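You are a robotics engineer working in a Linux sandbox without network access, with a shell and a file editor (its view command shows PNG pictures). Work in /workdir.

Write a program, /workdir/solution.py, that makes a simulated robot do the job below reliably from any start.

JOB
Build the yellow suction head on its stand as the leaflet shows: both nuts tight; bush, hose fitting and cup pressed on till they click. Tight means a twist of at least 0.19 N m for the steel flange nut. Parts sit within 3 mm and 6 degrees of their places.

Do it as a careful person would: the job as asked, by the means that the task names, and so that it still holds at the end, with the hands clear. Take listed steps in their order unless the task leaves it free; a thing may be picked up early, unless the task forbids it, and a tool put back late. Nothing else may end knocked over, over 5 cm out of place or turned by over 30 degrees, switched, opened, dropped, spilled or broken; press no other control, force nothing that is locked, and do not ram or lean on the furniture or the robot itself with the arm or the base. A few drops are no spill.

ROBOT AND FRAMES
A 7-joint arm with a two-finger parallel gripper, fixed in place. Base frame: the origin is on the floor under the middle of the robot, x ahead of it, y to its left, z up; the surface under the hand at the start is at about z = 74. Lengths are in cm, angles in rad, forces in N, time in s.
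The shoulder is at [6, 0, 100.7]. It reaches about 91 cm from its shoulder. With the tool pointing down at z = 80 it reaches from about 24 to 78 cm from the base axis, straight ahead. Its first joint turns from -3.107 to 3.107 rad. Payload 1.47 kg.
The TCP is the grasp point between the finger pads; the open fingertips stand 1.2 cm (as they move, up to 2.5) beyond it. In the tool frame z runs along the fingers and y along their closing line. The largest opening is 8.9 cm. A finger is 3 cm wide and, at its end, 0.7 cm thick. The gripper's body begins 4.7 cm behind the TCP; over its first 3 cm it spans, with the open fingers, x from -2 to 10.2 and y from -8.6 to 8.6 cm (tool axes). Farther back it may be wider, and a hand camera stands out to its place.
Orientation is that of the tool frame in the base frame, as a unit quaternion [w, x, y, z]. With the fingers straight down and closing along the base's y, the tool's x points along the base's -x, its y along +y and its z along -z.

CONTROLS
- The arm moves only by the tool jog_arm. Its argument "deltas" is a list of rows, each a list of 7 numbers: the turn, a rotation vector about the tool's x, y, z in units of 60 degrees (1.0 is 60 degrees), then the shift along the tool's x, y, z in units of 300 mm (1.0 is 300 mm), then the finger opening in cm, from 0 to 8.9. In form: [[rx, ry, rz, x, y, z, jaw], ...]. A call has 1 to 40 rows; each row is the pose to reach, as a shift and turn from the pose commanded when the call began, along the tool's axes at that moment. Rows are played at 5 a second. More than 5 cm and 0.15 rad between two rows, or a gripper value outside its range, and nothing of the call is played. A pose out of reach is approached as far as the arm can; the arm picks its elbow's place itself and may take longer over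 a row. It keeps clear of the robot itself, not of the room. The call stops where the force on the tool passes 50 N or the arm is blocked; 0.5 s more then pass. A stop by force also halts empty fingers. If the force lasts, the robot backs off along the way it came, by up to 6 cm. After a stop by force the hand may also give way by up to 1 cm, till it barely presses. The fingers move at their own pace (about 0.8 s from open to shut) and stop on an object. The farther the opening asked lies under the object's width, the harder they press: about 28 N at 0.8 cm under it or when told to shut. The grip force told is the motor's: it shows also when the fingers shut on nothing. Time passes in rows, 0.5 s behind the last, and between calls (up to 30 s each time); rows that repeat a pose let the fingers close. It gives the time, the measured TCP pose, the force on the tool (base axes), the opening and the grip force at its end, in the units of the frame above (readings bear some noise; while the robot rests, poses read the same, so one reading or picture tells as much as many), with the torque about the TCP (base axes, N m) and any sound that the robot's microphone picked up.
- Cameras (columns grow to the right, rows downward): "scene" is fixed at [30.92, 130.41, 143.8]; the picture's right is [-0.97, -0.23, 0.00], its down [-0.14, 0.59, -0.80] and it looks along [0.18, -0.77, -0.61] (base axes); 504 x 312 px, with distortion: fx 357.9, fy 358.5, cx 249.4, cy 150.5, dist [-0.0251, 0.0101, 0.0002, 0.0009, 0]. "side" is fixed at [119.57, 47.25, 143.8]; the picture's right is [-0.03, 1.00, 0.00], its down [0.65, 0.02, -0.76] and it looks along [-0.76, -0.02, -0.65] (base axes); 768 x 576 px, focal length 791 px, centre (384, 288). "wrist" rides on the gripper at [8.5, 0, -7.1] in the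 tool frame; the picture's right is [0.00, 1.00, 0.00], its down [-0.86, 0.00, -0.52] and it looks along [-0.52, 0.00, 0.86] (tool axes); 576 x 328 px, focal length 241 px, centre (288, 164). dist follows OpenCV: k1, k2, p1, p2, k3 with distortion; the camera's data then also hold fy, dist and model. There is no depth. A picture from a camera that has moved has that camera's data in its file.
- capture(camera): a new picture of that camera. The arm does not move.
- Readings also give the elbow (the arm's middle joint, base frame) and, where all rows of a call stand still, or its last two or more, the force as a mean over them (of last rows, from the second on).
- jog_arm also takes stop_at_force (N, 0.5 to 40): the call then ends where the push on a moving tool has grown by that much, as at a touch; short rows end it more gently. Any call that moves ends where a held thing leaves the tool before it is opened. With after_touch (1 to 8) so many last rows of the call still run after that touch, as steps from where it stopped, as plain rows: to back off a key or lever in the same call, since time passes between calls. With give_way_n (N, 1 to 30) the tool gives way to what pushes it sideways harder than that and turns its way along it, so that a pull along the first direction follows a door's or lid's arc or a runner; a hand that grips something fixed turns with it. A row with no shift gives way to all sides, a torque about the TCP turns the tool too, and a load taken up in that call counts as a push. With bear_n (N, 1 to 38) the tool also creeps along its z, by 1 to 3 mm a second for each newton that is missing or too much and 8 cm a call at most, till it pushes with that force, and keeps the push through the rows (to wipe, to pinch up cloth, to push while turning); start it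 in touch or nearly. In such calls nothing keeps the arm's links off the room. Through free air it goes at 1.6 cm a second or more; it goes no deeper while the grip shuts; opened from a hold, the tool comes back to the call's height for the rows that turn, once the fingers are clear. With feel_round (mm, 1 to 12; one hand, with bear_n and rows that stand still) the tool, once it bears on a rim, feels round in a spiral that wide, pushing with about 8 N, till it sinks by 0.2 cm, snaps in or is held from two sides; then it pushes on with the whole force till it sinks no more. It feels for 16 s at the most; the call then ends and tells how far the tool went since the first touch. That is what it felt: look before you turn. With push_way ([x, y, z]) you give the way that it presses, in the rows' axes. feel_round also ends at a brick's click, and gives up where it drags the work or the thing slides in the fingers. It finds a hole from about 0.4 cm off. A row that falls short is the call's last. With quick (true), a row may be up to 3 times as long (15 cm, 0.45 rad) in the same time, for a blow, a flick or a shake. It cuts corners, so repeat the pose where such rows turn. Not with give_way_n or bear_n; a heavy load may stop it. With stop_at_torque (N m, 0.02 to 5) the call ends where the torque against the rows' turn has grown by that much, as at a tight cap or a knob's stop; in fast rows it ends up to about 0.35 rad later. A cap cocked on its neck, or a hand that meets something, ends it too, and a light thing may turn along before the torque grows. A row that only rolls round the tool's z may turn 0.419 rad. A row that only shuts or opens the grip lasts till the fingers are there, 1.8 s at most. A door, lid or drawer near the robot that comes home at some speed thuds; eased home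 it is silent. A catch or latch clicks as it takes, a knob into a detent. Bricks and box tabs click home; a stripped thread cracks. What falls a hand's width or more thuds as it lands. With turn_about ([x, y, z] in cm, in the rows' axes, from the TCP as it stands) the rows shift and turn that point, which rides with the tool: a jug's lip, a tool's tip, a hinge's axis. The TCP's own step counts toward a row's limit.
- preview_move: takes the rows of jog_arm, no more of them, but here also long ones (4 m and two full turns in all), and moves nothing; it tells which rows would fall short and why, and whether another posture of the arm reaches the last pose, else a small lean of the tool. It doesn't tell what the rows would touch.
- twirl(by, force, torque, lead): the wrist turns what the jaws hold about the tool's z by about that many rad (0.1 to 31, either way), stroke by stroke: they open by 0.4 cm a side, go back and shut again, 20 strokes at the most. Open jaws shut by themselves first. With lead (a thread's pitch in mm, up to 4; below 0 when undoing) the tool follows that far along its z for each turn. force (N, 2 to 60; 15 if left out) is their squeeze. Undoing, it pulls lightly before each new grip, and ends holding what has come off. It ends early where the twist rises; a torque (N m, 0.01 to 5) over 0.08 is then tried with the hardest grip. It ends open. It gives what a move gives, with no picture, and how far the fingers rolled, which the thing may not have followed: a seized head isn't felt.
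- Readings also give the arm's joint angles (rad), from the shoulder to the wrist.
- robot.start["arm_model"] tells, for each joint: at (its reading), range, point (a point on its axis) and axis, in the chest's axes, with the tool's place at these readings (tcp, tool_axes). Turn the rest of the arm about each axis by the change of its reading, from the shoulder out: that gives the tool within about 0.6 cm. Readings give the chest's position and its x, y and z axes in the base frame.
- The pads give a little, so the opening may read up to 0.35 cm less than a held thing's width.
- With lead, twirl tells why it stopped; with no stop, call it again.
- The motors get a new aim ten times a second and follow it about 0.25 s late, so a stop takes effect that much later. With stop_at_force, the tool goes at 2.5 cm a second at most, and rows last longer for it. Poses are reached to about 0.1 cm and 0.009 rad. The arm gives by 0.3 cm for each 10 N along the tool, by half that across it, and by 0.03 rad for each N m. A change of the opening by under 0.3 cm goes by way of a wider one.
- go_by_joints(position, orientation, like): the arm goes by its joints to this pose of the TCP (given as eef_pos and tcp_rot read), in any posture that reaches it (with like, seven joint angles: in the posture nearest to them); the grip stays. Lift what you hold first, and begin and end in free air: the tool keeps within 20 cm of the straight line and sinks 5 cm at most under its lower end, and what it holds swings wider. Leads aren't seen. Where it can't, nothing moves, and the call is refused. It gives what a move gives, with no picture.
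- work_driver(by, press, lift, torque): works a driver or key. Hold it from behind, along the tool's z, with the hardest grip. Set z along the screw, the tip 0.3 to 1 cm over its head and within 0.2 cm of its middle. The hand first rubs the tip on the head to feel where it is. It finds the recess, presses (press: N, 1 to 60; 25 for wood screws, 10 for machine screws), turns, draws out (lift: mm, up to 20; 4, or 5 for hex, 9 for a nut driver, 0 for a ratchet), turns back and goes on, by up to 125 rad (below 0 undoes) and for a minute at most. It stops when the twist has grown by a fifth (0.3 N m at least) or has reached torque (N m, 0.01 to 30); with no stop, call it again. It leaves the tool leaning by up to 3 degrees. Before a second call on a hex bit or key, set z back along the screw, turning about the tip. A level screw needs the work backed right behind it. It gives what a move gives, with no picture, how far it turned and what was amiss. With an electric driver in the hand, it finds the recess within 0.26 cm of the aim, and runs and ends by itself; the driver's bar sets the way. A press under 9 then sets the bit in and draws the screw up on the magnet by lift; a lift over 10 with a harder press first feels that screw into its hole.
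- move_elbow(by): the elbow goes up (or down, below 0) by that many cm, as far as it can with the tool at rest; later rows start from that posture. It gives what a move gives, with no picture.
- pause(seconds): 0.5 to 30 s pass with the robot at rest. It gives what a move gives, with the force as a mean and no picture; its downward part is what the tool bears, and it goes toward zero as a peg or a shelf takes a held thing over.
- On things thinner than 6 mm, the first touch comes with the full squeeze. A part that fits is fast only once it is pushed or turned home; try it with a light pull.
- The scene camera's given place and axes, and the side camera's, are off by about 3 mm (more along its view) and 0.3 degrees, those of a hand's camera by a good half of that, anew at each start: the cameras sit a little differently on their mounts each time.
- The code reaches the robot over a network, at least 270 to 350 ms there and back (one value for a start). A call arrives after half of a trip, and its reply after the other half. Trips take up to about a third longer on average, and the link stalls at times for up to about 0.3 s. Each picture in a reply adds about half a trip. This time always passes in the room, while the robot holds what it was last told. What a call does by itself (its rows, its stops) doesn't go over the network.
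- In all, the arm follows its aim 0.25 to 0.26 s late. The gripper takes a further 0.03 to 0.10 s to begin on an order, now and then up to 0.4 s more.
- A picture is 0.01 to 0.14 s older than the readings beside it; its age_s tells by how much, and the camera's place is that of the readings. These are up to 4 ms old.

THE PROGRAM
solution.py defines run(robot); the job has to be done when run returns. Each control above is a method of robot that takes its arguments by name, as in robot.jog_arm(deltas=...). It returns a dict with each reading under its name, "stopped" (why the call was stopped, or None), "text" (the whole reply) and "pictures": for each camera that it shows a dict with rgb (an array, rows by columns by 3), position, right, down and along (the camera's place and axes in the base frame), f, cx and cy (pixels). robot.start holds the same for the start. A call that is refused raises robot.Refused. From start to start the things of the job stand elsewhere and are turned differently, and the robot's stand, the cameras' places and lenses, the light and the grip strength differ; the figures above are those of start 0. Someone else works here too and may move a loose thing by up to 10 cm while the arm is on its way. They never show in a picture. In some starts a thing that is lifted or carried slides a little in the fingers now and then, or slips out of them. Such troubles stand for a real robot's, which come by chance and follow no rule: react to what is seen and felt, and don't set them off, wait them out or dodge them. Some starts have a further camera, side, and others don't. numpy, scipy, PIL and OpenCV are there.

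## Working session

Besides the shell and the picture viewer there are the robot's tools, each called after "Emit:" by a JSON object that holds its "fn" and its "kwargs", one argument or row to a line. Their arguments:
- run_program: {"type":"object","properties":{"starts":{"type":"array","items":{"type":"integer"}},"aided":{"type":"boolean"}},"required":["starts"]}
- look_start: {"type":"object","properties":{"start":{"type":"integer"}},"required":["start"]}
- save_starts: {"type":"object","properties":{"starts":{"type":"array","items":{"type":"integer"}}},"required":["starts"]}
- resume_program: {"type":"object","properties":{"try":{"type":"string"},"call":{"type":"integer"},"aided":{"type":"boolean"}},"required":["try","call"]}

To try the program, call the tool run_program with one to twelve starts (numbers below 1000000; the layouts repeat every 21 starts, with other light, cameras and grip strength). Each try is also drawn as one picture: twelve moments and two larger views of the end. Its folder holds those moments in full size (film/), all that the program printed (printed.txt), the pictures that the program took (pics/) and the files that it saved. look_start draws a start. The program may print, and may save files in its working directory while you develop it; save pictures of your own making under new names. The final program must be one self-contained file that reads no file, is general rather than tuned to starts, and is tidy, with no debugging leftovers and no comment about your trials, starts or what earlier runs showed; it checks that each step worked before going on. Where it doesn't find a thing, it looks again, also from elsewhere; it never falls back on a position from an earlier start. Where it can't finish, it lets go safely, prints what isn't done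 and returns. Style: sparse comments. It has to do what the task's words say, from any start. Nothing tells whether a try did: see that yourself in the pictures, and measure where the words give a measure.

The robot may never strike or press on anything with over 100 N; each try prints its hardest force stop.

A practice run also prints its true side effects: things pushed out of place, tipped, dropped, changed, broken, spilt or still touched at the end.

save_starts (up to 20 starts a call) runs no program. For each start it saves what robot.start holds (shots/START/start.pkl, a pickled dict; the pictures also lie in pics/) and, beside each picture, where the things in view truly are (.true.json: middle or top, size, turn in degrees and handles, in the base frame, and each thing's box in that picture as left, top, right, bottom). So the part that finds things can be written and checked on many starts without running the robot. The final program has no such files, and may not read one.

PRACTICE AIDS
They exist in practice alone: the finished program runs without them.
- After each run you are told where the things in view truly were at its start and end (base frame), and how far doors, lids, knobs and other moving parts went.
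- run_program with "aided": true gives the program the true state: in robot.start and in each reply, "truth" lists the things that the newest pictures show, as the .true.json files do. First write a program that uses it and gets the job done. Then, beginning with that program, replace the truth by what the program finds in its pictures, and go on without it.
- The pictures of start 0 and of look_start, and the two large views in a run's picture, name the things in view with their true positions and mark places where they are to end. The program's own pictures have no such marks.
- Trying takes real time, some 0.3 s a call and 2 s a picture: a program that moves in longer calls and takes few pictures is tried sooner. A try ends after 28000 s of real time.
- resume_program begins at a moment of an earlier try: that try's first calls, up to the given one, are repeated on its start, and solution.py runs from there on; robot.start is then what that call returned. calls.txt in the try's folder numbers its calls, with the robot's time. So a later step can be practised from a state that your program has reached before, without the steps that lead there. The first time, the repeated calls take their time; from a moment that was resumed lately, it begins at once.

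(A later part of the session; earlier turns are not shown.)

Emit:
{"fn": "run_program", "kwargs": {
  "starts": [428,429,430,431,432,433,434,435,436,437,438,439]
}}

```text
start 428: the program ran to its end; ended at 1593 s after 519 calls; force stops 0; side effects: none; picture: runs/065_start428/film.png
truly, at the start (base frame, cm): flange disc middle [43.3, 32.0, 75.2], turned 131.0 degrees; suction arm middle [21.8, 57.6, 76.1], turned 45.0 degrees; cup stem middle [34.3, 59.1, 76.9], turned 134.0 degrees; steel flange nut middle [38.8, 56.4, 75.0], turned -71.0 degrees; steel flange nut middle [53.8, 45.1, 74.7], turned 86.0 degrees; guide bush middle [27.4, 44.8, 75.8], turned 56.0 degrees; hose fitting middle [53.7, 34.9, 76.2], turned 122.0 degrees; suction cup middle [49.2, 50.6, 75.1], turned 18.0 degrees; flange stand middle [35.3, 47.7, 78.7], turned -45.0 degrees; suction head board middle [34.6, 45.3, 75.5], turned -45.0 degrees
truly, at the end (base frame, cm): flange disc middle [31.9, 51.1, 80.2], turned 135.0 degrees; suction arm middle [35.2, 47.7, 81.1], turned -46.0 degrees; cup stem middle [39.9, 42.8, 82.7], turned 134.0 degrees; steel flange nut middle [33.7, 52.8, 82.3], turned 15.0 degrees; steel flange nut middle [30.1, 49.3, 82.3], turned 75.0 degrees; guide bush middle [39.9, 42.8, 81.7], turned 135.0 degrees; hose fitting middle [36.6, 46.2, 82.1], turned 177.0 degrees; suction cup middle [39.9, 42.8, 85.2], turned 16.0 degrees; flange stand middle [35.1, 47.9, 78.7], turned -45.0 degrees; suction head board middle [34.5, 45.4, 75.5], turned -45.0 degrees; riser block middle [50.3, 21.7, 75.4], turned -43.0 degrees; metal card middle [62.0, 53.8, 74.3], turned -45.0 degrees
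the flange disc isn't where it was
looking for the flange disc
flange disc: in place
suction arm: in place
flange nut: in place
flange nut: in place
both nuts: tight
hose fitting: in place
guide bush: in place
cup stem: in place
suction cup: in place

start 429: the program ran to its end; ended at 1697 s after 600 calls; force stops 0; side effects: none; picture: runs/065_start429/film.png
truly, at the start (base frame, cm): flange disc middle [48.1, 20.7, 75.2], turned 133.0 degrees; suction arm middle [32.4, 47.0, 76.1], turned 45.0 degrees; cup stem middle [60.0, 41.3, 76.1], turned -47.0 degrees; steel flange nut middle [34.9, 30.0, 75.1], turned 142.0 degrees; steel flange nut middle [57.7, 31.4, 75.5], turned 115.0 degrees; guide bush middle [64.9, 33.0, 75.0], turned -147.0 degrees; hose fitting middle [47.4, 47.7, 75.4], turned -79.0 degrees; suction cup middle [54.7, 27.2, 75.9], turned 45.0 degrees; suction head leaflet middle [16.8, 64.7, 85.1], turned -44.0 degrees
truly, at the end (base frame, cm): flange disc middle [42.9, 40.5, 80.2], turned 133.0 degrees; suction arm middle [46.1, 37.0, 81.1], turned -47.0 degrees; cup stem middle [50.8, 32.1, 82.7], turned -60.0 degrees; steel flange nut middle [44.7, 42.1, 82.3], turned 65.0 degrees; steel flange nut middle [41.1, 38.6, 82.3], turned -160.0 degrees; guide bush middle [50.8, 32.1, 81.7], turned 135.0 degrees; hose fitting middle [47.6, 35.5, 82.1], turned -79.0 degrees; suction cup middle [50.8, 32.1, 85.2], turned 64.0 degrees; flange stand middle [46.0, 37.2, 78.7], turned -46.0 degrees; suction head board middle [45.3, 34.7, 75.5], turned -45.0 degrees; grey spacer middle [67.4, 43.9, 74.8], turned -45.0 degrees; riser block middle [60.9, 11.1, 75.4], turned -43.0 degrees; metal card middle [72.6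, 43.2, 74.3], turned -45.0 degrees; metal card middle [72.7, 43.1, 74.0], turned -45.0 degrees; grey spacer middle [71.6, 48.1, 74.8], turned -45.0 degrees
flange disc: in place
suction arm: in place
flange nut: in place
flange nut: in place
both nuts: tight
hose fitting: in place
guide bush: in place
cup stem: in place
suction cup: in place

start 430: the program ran to its end; ended at 1258 s after 430 calls; force stops 0; side effects: none; picture: runs/065_start430/film.png
truly, at the start (base frame, cm): flange disc middle [54.6, 27.0, 75.2], turned -118.0 degrees; suction arm middle [32.4, 54.1, 76.1], turned 45.0 degrees; cup stem middle [47.2, 53.8, 76.9], turned -20.0 degrees; steel flange nut middle [34.1, 43.3, 75.5], turned -45.0 degrees; steel flange nut middle [38.3, 39.0, 75.5], turned -45.0 degrees; guide bush middle [59.0, 33.0, 75.8], turned 66.0 degrees; hose fitting middle [57.5, 44.5, 75.4], turned 76.0 degrees; suction cup middle [42.6, 34.8, 75.9], turned -45.0 degrees; riser block middle [60.9, 18.1, 75.4], turned -43.0 degrees; suction head board middle [45.2, 41.7, 75.5], turned -45.0 degrees; flange stand middle [45.9, 44.2, 78.7], turned -45.0 degrees; jig plate middle [75.9, 12.2, 77.1], turned -45.0 degrees; card jig board middle [75.7, 11.3, 75.1], turned -45.0 degrees
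truly, at the end (base frame, cm): flange disc middle [42.8, 47.3, 80.2], turned -46.0 degrees; suction arm middle [46.2, 44.0, 81.1], turned -45.0 degrees; cup stem middle [51.0, 39.2, 82.7], turned -46.0 degrees; steel flange nut middle [41.0, 45.6, 82.3], turned -33.0 degrees; steel flange nut middle [44.6, 49.1, 82.3], turned -63.0 degrees; guide bush middle [50.9, 39.2, 81.7], turned 152.0 degrees; hose fitting middle [47.6, 42.5, 82.1], turned 81.0 degrees; suction cup middle [51.0, 39.2, 85.2], turned -90.0 degrees; flange stand middle [46.0, 44.1, 78.7], turned -45.0 degrees; suction head board middle [45.3, 41.7, 75.5], turned -45.0 degrees; grey spacer middle [67.4, 51.0, 74.8], turned -45.0 degrees; riser block middle [60.9, 18.1, 75.4], turned -43.0 degrees; metal card middle [72.6, 50.2, 74.3], turned -45.0 degrees
flange disc: in place
suction arm: in place
flange nut: in place
flange nut: in place
both nuts: tight
hose fitting: in place
guide bush: in place
cup stem: in place
suction cup: in place

start 431: the program ran to its end; ended at 1337 s after 453 calls; force stops 0; side effects: none; picture: runs/065_start431/film.png
truly, at the start (base frame, cm): flange disc middle [40.2, 35.6, 75.2], turned 130.0 degrees; suction arm middle [25.4, 61.2, 76.1], turned 45.0 degrees; cup stem middle [59.0, 40.9, 76.9], turned -155.0 degrees; steel flange nut middle [25.6, 50.3, 75.5], turned 110.0 degrees; steel flange nut middle [31.2, 46.1, 75.5], turned -45.0 degrees; guide bush middle [45.3, 61.2, 75.0], turned 128.0 degrees; hose fitting middle [54.0, 49.7, 75.4], turned -175.0 degrees; suction cup middle [32.6, 40.5, 75.9], turned 0.0 degrees; flange stand middle [38.8, 51.3, 78.7], turned -45.0 degrees; suction head board middle [38.2, 48.8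, 75.5], turned -45.0 degrees; suction head leaflet middle [10.1, 78.7, 85.1], turned -46.0 degrees
truly, at the end (base frame, cm): flange disc middle [35.6, 54.5, 80.2], turned 135.0 degrees; suction arm middle [39.0, 51.2, 81.1], turned -45.0 degrees; cup stem middle [43.8, 46.4, 82.7], turned -165.0 degrees; steel flange nut middle [37.4, 56.2, 82.3], turned 77.0 degrees; steel flange nut middle [33.8, 52.7, 82.3], turned -40.0 degrees; guide bush middle [43.8, 46.4, 81.7], turned -153.0 degrees; hose fitting middle [40.5, 49.7, 82.1], turned -163.0 degrees; suction cup middle [43.8, 46.4, 85.2], turned -29.0 degrees; flange stand middle [38.8, 51.3, 78.7], turned -45.0 degrees; suction head board middle [38.2, 48.8, 75.5], turned -45.0 degrees; grey spacer middle [60.4, 58.1, 74.8], turned -45.0 degrees; riser block middle [53.9, 25.2, 75.4], turned -43.0 degrees; metal card middle [65.5, 57.3, 74.3], turned -45.0 degrees; metal card middle [65.6, 57.3, 74.2], turned -45.0 degrees; metal card middle [65.6, 57.2, 74.0], turned -45.0 degrees; grey spacer middle [64.5, 62.3, 74.8], turned -45.0 degrees
flange disc: in place
suction arm: in place
flange nut: in place
flange nut: in place
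both nuts: tight
hose fitting: in place
guide bush: in place
cup stem: in place
suction cup: in place

start 432: the program ran to its end; ended at 1603 s after 541 calls; force stops 0; side effects: none; picture: runs/065_start432/film.png
truly, at the start (base frame, cm): flange disc middle [40.9, 27.7, 75.2], turned 92.0 degrees; suction arm middle [21.8, 57.6, 76.1], turned 45.0 degrees; cup stem middle [30.0, 42.2, 76.9], turned 94.0 degrees; steel flange nut middle [21.3, 44.8, 75.5], turned -114.0 degrees; steel flange nut middle [44.5, 54.1, 74.7], turned 134.0 degrees; guide bush middle [47.8, 36.8, 75.8], turned 111.0 degrees; hose fitting middle [39.3, 58.5, 74.8], turned -25.0 degrees; suction cup middle [54.6, 39.2, 75.9], turned -80.0 degrees; suction head leaflet middle [5.2, 73.8, 85.1], turned -41.0 degrees
truly, at the end (base frame, cm): flange disc middle [32.1, 51.0, 80.2], turned 135.0 degrees; suction arm middle [35.4, 47.6, 81.1], turned -45.0 degrees; cup stem middle [40.2, 42.8, 82.7], turned 74.0 degrees; steel flange nut middle [30.3, 49.2, 82.3], turned -142.0 degrees; steel flange nut middle [33.8, 52.8, 82.3], turned 117.0 degrees; guide bush middle [40.1, 42.8, 81.7], turned 91.0 degrees; hose fitting middle [36.8, 46.1, 82.1], turned -89.0 degrees; suction cup middle [40.2, 42.8, 85.2], turned -80.0 degrees; flange stand middle [35.2, 47.8, 78.7], turned -45.0 degrees; suction head board middle [34.6, 45.3, 75.5], turned -45.0 degrees; grey spacer middle [56.8, 54.5, 74.8], turned -45.0 degrees; riser block middle [50.3, 21.7, 75.4], turned -43.0 degrees; metal card middle [62.0, 53.8, 74.3], turned -45.0 degrees; metal card middle [62.1, 53.8, 74.2], turned -45.0 degrees; metal card middle [62.1, 53.7, 74.0], turned -45.0 degrees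; grey spacer middle [61.0, 58.7, 74.8], turned -45.0 degrees
flange disc: in place
suction arm: in place
flange nut: in place
the flange nut isn't where it was
looking for the flange nut
flange nut: in place
both nuts: tight
hose fitting: in place
guide bush: in place
cup stem: in place
suction cup: in place

start 433: the program ran to its end; ended at 2768 s after 1009 calls; force stops 0; side effects: none; picture: runs/065_start433/film.png
truly, at the start (base frame, cm): flange disc middle [47.0, 32.9, 75.2], turned -35.0 degrees; suction arm middle [25.4, 61.2, 76.1], turned 45.0 degrees; cup stem middle [49.6, 45.7, 76.9], turned 132.0 degrees; steel flange nut middle [24.0, 49.0, 75.5], turned 58.0 degrees; steel flange nut middle [33.4, 46.2, 75.5], turned -127.0 degrees; guide bush middle [46.1, 57.2, 75.1], turned 133.0 degrees; hose fitting middle [39.0, 36.5, 76.2], turned 172.0 degrees; suction cup middle [56.9, 42.7, 75.9], turned 164.0 degrees; suction head board middle [38.2, 48.8, 75.5], turned -45.0 degrees; flange stand middle [38.8, 51.3, 78.7], turned -45.0 degrees; riser block middle [53.9, 25.2, 75.4], turned -43.0 degrees
truly, at the end (base frame, cm): flange disc middle [35.4, 54.6, 80.2], turned -46.0 degrees; suction arm middle [38.7, 51.1, 81.1], turned -47.0 degrees; cup stem middle [43.4, 46.2, 82.7], turned 155.0 degrees; steel flange nut middle [37.3, 56.3, 82.3], turned 9.0 degrees; steel flange nut middle [33.7, 52.8, 82.3], turned -134.0 degrees; guide bush middle [43.4, 46.2, 81.7], turned 151.0 degrees; hose fitting middle [40.1, 49.6, 82.1], turned 178.0 degrees; suction cup middle [43.4, 46.2, 85.2], turned 161.0 degrees; flange stand middle [38.6, 51.3, 78.7], turned -46.0 degrees; suction head board middle [38.0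, 48.9, 75.5], turned -45.0 degrees; grey spacer middle [60.4, 58.1, 74.8], turned -45.0 degrees; riser block middle [53.9, 25.2, 75.4], turned -43.0 degrees; metal card middle [65.5, 57.3, 74.3], turned -45.0 degrees; grey spacer middle [64.5, 62.3, 74.8], turned -45.0 degrees
the flange disc has left the fingers
looking for the flange disc
flange disc: in place
suction arm: in place
flange nut: in place
flange nut: in place
hose fitting: in place
the guide bush has left the fingers
looking for the guide bush
guide bush: in place
cup stem: in place
suction cup: in place
not done: a nut didn't bear the full twist

start 434: the program ran to its end; ended at 1375 s after 463 calls; force stops 0; side effects: none; picture: runs/065_start434/film.png
truly, at the start (base frame, cm): flange disc middle [57.6, 22.3, 75.2], turned -35.0 degrees; suction arm middle [36.0, 50.6, 76.1], turned 45.0 degrees; cup stem middle [36.5, 35.4, 76.1], turned -121.0 degrees; steel flange nut middle [37.6, 39.8, 75.5], turned -45.0 degrees; steel flange nut middle [59.8, 42.3, 75.0], turned -68.0 degrees; guide bush middle [64.0, 38.9, 75.0], turned -180.0 degrees; hose fitting middle [56.5, 47.0, 75.4], turned 1.0 degrees; suction cup middle [49.7, 29.1, 75.9], turned 160.0 degrees; riser block middle [64.5, 14.6, 75.4], turned -43.0 degrees; suction head board middle [48.8, 38.2, 75.5], turned -45.0 degrees; flange stand middle [49.4, 40.7, 78.7], turned -45.0 degrees
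truly, at the end (base frame, cm): flange disc middle [46.0, 43.9, 80.2], turned -45.0 degrees; suction arm middle [49.5, 40.6, 81.1], turned -46.0 degrees; cup stem middle [54.2, 35.8, 82.7], turned -146.0 degrees; steel flange nut middle [44.3, 42.2, 82.3], turned -36.0 degrees; steel flange nut middle [47.9, 45.7, 82.3], turned -21.0 degrees; guide bush middle [54.2, 35.7, 81.7], turned -171.0 degrees; hose fitting middle [50.9, 39.1, 82.1], turned 5.0 degrees; suction cup middle [54.2, 35.8, 85.2], turned 167.0 degrees; flange stand middle [49.3, 40.7, 78.7], turned -45.0 degrees; suction head board middle [48.7, 38.3, 75.5], turned -45.0 degrees; grey spacer middle [71.0, 47.5, 74.8], turned -45.0 degrees; riser block middle [64.5, 14.6, 75.4], turned -43.0 degrees; metal card middle [76.2, 46.7, 74.3], turned -45.0 degrees; metal card middle [76.2, 46.6, 74.0], turned -45.0 degrees; grey spacer middle [75.1, 51.7, 74.8], turned -45.0 degrees
flange disc: in place
suction arm: in place
flange nut: in place
flange nut: in place
both nuts: tight
hose fitting: in place
guide bush: in place
cup stem: in place
suction cup: in place

start 435: the program ran to its end; ended at 1384 s after 461 calls; force stops 0; side effects: none; picture: runs/065_start435/film.png
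truly, at the start (base frame, cm): flange disc middle [54.1, -2.5, 75.2], turned -35.0 degrees; suction arm middle [32.4, 25.8, 76.1], turned 45.0 degrees; cup stem middle [61.7, 10.2, 76.9], turned 163.0 degrees; steel flange nut middle [31.2, 15.4, 75.5], turned -131.0 degrees; steel flange nut middle [60.0, 17.7, 74.7], turned 46.0 degrees; guide bush middle [46.8, 2.3, 75.8], turned -45.0 degrees; hose fitting middle [55.4, 19.8, 75.4], turned -137.0 degrees; suction cup middle [42.6, 6.5, 75.9], turned -45.0 degrees; riser block middle [61.0, -10.2, 75.4], turned -43.0 degrees; suction head board middle [45.2, 13.5, 75.5], turned -45.0 degrees; flange stand middle [45.9, 15.9, 78.7], turned -45.0 degrees; grey spacer middle [67.4, 22.7, 74.8], turned -45.0 degrees; jig plate middle [75.9, -16.1, 77.1], turned -45.0 degrees; card jig board middle [75.7, -16.9, 75.1], turned -45.0 degrees; metal card middle [72.6, 22.0, 74.3], turned -45.0 degrees; metal card middle [72.7, 21.9, 74.0], turned -45.0 degrees
truly, at the end (base frame, cm): flange disc middle [42.6, 19.3, 80.2], turned -45.0 degrees; suction arm middle [46.0, 15.8, 81.1], turned -46.0 degrees; cup stem middle [50.7, 11.0, 82.7], turned 164.0 degrees; steel flange nut middle [40.9, 17.5, 82.3], turned 180.0 degrees; steel flange nut middle [44.5, 21.0, 82.3], turned 27.0 degrees; guide bush middle [50.7, 11.0, 81.7], turned -100.0 degrees; hose fitting middle [47.4, 14.3, 82.1], turned -122.0 degrees; suction cup middle [50.7, 11.0, 85.2], turned -28.0 degrees; flange stand middle [45.9, 16.1, 78.7], turned -45.0 degrees; suction head board middle [45.2, 13.5, 75.5], turned -45.0 degrees; grey spacer middle [67.4, 22.7, 74.8], turned -45.0 degrees; riser block middle [61.0, -10.2, 75.4], turned -43.0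 degrees; metal card middle [72.6, 22.0, 74.3], turned -45.0 degrees; metal card middle [72.7, 21.9, 74.0], turned -45.0 degrees; grey spacer middle [71.6, 26.9, 74.8], turned -45.0 degrees
the flange disc isn't where it was
looking for the flange disc
flange disc: in place
suction arm: in place
flange nut: in place
flange nut: in place
both nuts: tight
hose fitting: in place
guide bush: in place
cup stem: in place
suction cup: in place

start 436: the program ran to its end; ended at 1440 s after 498 calls; force stops 0; side effects: none; picture: runs/065_start436/film.png
truly, at the start (base frame, cm): flange disc middle [50.5, 29.4, 75.2], turned -35.0 degrees; suction arm middle [28.9, 57.6, 76.1], turned 45.0 degrees; cup stem middle [63.6, 44.4, 76.1], turned -123.0 degrees; steel flange nut middle [27.6, 45.5, 75.5], turned -132.0 degrees; steel flange nut middle [57.2, 44.8, 75.1], turned 153.0 degrees; guide bush middle [51.4, 52.3, 75.0], turned 78.0 degrees; hose fitting middle [62.7, 37.7, 76.2], turned -115.0 degrees; suction cup middle [38.7, 36.9, 75.9], turned -69.0 degrees; flange stand middle [42.3, 47.7, 78.7], turned -45.0 degrees; suction head board middle [41.7, 45.3, 75.5], turned -45.0 degrees
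truly, at the end (base frame, cm): flange disc middle [39.0, 51.0, 80.2], turned -45.0 degrees; suction arm middle [42.3, 47.6, 81.1], turned -46.0 degrees; cup stem middle [47.1, 42.7, 82.7], turned -104.0 degrees; steel flange nut middle [37.3, 49.3, 82.3], turned -138.0 degrees; steel flange nut middle [40.9, 52.8, 82.3], turned -118.0 degrees; guide bush middle [47.0, 42.7, 81.7], turned 163.0 degrees; hose fitting middle [43.8, 46.1, 82.1], turned -111.0 degrees; suction cup middle [47.1, 42.7, 85.2], turned -113.0 degrees; flange stand middle [42.3, 47.8, 78.7], turned -45.0 degrees; suction head board middle [41.6, 45.3, 75.5], turned -45.0 degrees; grey spacer middle [63.9, 54.6, 74.8], turned -45.0 degrees; riser block middle [57.4, 21.7, 75.4], turned -43.0 degrees; metal card middle [69.1, 53.8, 74.3], turned -45.0 degrees; grey spacer middle [68.1, 58.7, 74.8], turned -45.0 degrees
flange disc: in place
suction arm: in place
flange nut: in place
flange nut: in place
both nuts: tight
hose fitting: in place
guide bush: in place
cup stem: in place
suction cup: in place

start 437: the program ran to its end; ended at 1757 s after 615 calls; force stops 0; side effects: none; picture: runs/065_start437/film.png
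truly, at the start (base frame, cm): flange disc middle [52.9, 24.3, 75.2], turned -43.0 degrees; suction arm middle [32.4, 54.1, 76.1], turned 45.0 degrees; cup stem middle [65.0, 34.7, 76.9], turned -76.0 degrees; steel flange nut middle [33.3, 43.6, 75.5], turned -101.0 degrees; steel flange nut middle [40.1, 36.5, 75.5], turned -108.0 degrees; guide bush middle [54.5, 51.2, 75.0], turned -130.0 degrees; hose fitting middle [65.5, 39.7, 75.4], turned 18.0 degrees; suction cup middle [60.8, 47.8, 75.1], turned 104.0 degrees; suction head board middle [45.2, 41.7, 75.5], turned -45.0 degrees; flange stand middle [45.9, 44.2, 78.7], turned -45.0 degrees; riser block middle [60.9, 18.1, 75.4], turned -43.0 degrees; grey spacer middle [67.4, 51.0, 74.8], turned -45.0 degrees; jig plate middle [75.9, 12.2, 77.1], turned -45.0 degrees; metal card middle [72.6, 50.2, 74.3], turned -45.0 degrees; card jig board middle [75.7, 11.3, 75.1], turned -45.0 degrees
truly, at the end (base frame, cm): flange disc middle [42.5, 47.5, 80.2], turned -45.0 degrees; suction arm middle [46.0, 44.2, 81.1], turned -46.0 degrees; cup stem middle [50.8, 39.3, 82.7], turned -61.0 degrees; steel flange nut middle [44.4, 49.2, 82.3], turned -62.0 degrees; steel flange nut middle [40.9, 45.7, 82.3], turned -93.0 degrees; guide bush middle [50.8, 39.3, 81.7], turned 141.0 degrees; hose fitting middle [47.5, 42.7, 82.1], turned 106.0 degrees; suction cup middle [50.8, 39.3, 85.2], turned 103.0 degrees; flange stand middle [45.8, 44.3, 78.7], turned -45.0 degrees; suction head board middle [45.2, 41.8, 75.5], turned -45.0 degrees; grey spacer middle [67.4, 51.0, 74.8], turned -45.0 degrees; riser block middle [60.9, 18.1, 75.4], turned -43.0 degrees; metal card middle [72.6, 50.2, 74.3], turned -45.0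 degrees; grey spacer middle [71.6, 55.2, 74.8], turned -45.0 degrees
the flange disc has left the fingers
flange disc: in place
looking for the suction arm
suction arm: in place
the flange nut has left the fingers
looking for the flange nut
flange nut: in place
looking for the flange nut
flange nut: in place
both nuts: tight
hose fitting: in place
guide bush: in place
cup stem: in place
suction cup: in place

start 438: the program ran to its end; ended at 1989 s after 701 calls; force stops 0; side effects: none; picture: runs/065_start438/film.png
truly, at the start (base frame, cm): flange disc middle [48.8, 21.1, 75.2], turned -98.0 degrees; suction arm middle [28.9, 50.6, 76.1], turned 45.0 degrees; cup stem middle [57.1, 43.1, 76.1], turned -162.0 degrees; steel flange nut middle [32.0, 40.2, 75.5], turned 56.0 degrees; steel flange nut middle [44.6, 51.0, 75.1], turned -49.0 degrees; guide bush middle [64.2, 34.5, 75.0], turned -171.0 degrees; hose fitting middle [56.7, 24.2, 76.2], turned 160.0 degrees; suction cup middle [55.9, 30.5, 75.9], turned 78.0 degrees; riser block middle [57.4, 14.6, 75.4], turned -43.0 degrees; jig plate middle [72.3, 8.7, 77.1], turned -45.0 degrees; card jig board middle [72.1, 7.8, 75.1], turned -45.0 degrees; brass clamp nut middle [77.6, -6.5, 75.5], turned -45.0 degrees
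truly, at the end (base frame, cm): flange disc middle [39.3, 43.7, 80.2], turned -45.0 degrees; suction arm middle [42.7, 40.4, 81.1], turned -45.0 degrees; cup stem middle [47.5, 35.6, 82.7], turned -165.0 degrees; steel flange nut middle [37.5, 41.9, 82.3], turned 54.0 degrees; steel flange nut middle [41.1, 45.5, 82.3], turned 142.0 degrees; guide bush middle [47.5, 35.5, 81.7], turned -128.0 degrees; hose fitting middle [44.2, 38.9, 82.1], turned 152.0 degrees; suction cup middle [47.5, 35.6, 85.2], turned 148.0 degrees; flange stand middle [42.5, 40.5, 78.7], turned -45.0 degrees; suction head board middle [41.8, 38.1, 75.5], turned -45.0 degrees; grey spacer middle [63.9, 47.5, 74.8], turned -45.0 degrees; riser block middle [57.4, 14.6, 75.4], turned -43.0 degrees; metal card middle [69.1, 46.7, 74.3], turned -45.0 degrees; metal card middle [69.1, 46.7, 74.2], turned -45.0 degrees; metal card middle [69.1, 46.6, 74.0], turned -45.0 degrees; grey spacer middle [68.1, 51.7, 74.8], turned -45.0 degrees
flange disc: in place
suction arm: in place
flange nut: in place
the flange nut has left the fingers
looking for the flange nut
looking for the flange nut
flange nut: in place
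both nuts: tight
hose fitting: in place
the guide bush has left the fingers
looking for the guide bush
guide bush: in place
cup stem: in place
suction cup: in place

start 439: the program ran to its end; ended at 1307 s after 430 calls; force stops 0; side effects: none; picture: runs/065_start439/film.png
truly, at the start (base frame, cm): flange disc middle [50.5, 22.3, 75.2], turned -35.0 degrees; suction arm middle [28.9, 50.6, 76.1], turned 45.0 degrees; cup stem middle [59.8, 34.1, 76.9], turned 132.0 degrees; steel flange nut middle [27.1, 37.7, 75.1], turned 174.0 degrees; steel flange nut middle [34.8, 35.5, 75.5], turned -45.0 degrees; guide bush middle [43.3, 27.0, 75.8], turned -45.0 degrees; hose fitting middle [49.7, 43.9, 76.2], turned -37.0 degrees; suction cup middle [57.7, 42.1, 75.1], turned 5.0 degrees; suction head leaflet middle [12.0, 66.7, 85.1], turned -45.0 degrees; flange stand middle [42.3, 40.7, 78.7], turned -45.0 degrees
truly, at the end (base frame, cm): flange disc middle [39.1, 44.0, 80.2], turned -45.0 degrees; suction arm middle [42.4, 40.6, 81.1], turned -46.0 degrees; cup stem middle [47.2, 35.8, 82.7], turned 137.0 degrees; steel flange nut middle [40.9, 45.7, 82.3], turned 102.0 degrees; steel flange nut middle [37.3, 42.2, 82.3], turned -26.0 degrees; guide bush middle [47.2, 35.7, 81.7], turned -129.0 degrees; hose fitting middle [43.9, 39.1, 82.1], turned -30.0 degrees; suction cup middle [47.2, 35.8, 85.2], turned 10.0 degrees; flange stand middle [42.3, 40.7, 78.7], turned -45.0 degrees; suction head board middle [41.7, 38.2, 75.5], turned -45.0 degrees; grey spacer middle [63.9, 47.5, 74.8], turned -45.0 degrees; riser block middle [57.4, 14.6, 75.4], turned -43.0 degrees; metal card middle [69.1, 46.7, 74.3], turned -45.0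 degrees; grey spacer middle [68.1, 51.7, 74.8], turned -45.0 degrees
flange disc: in place
suction arm: in place
flange nut: in place
flange nut: in place
both nuts: tight
hose fitting: in place
guide bush: in place
cup stem: in place
suction cup: in place
```

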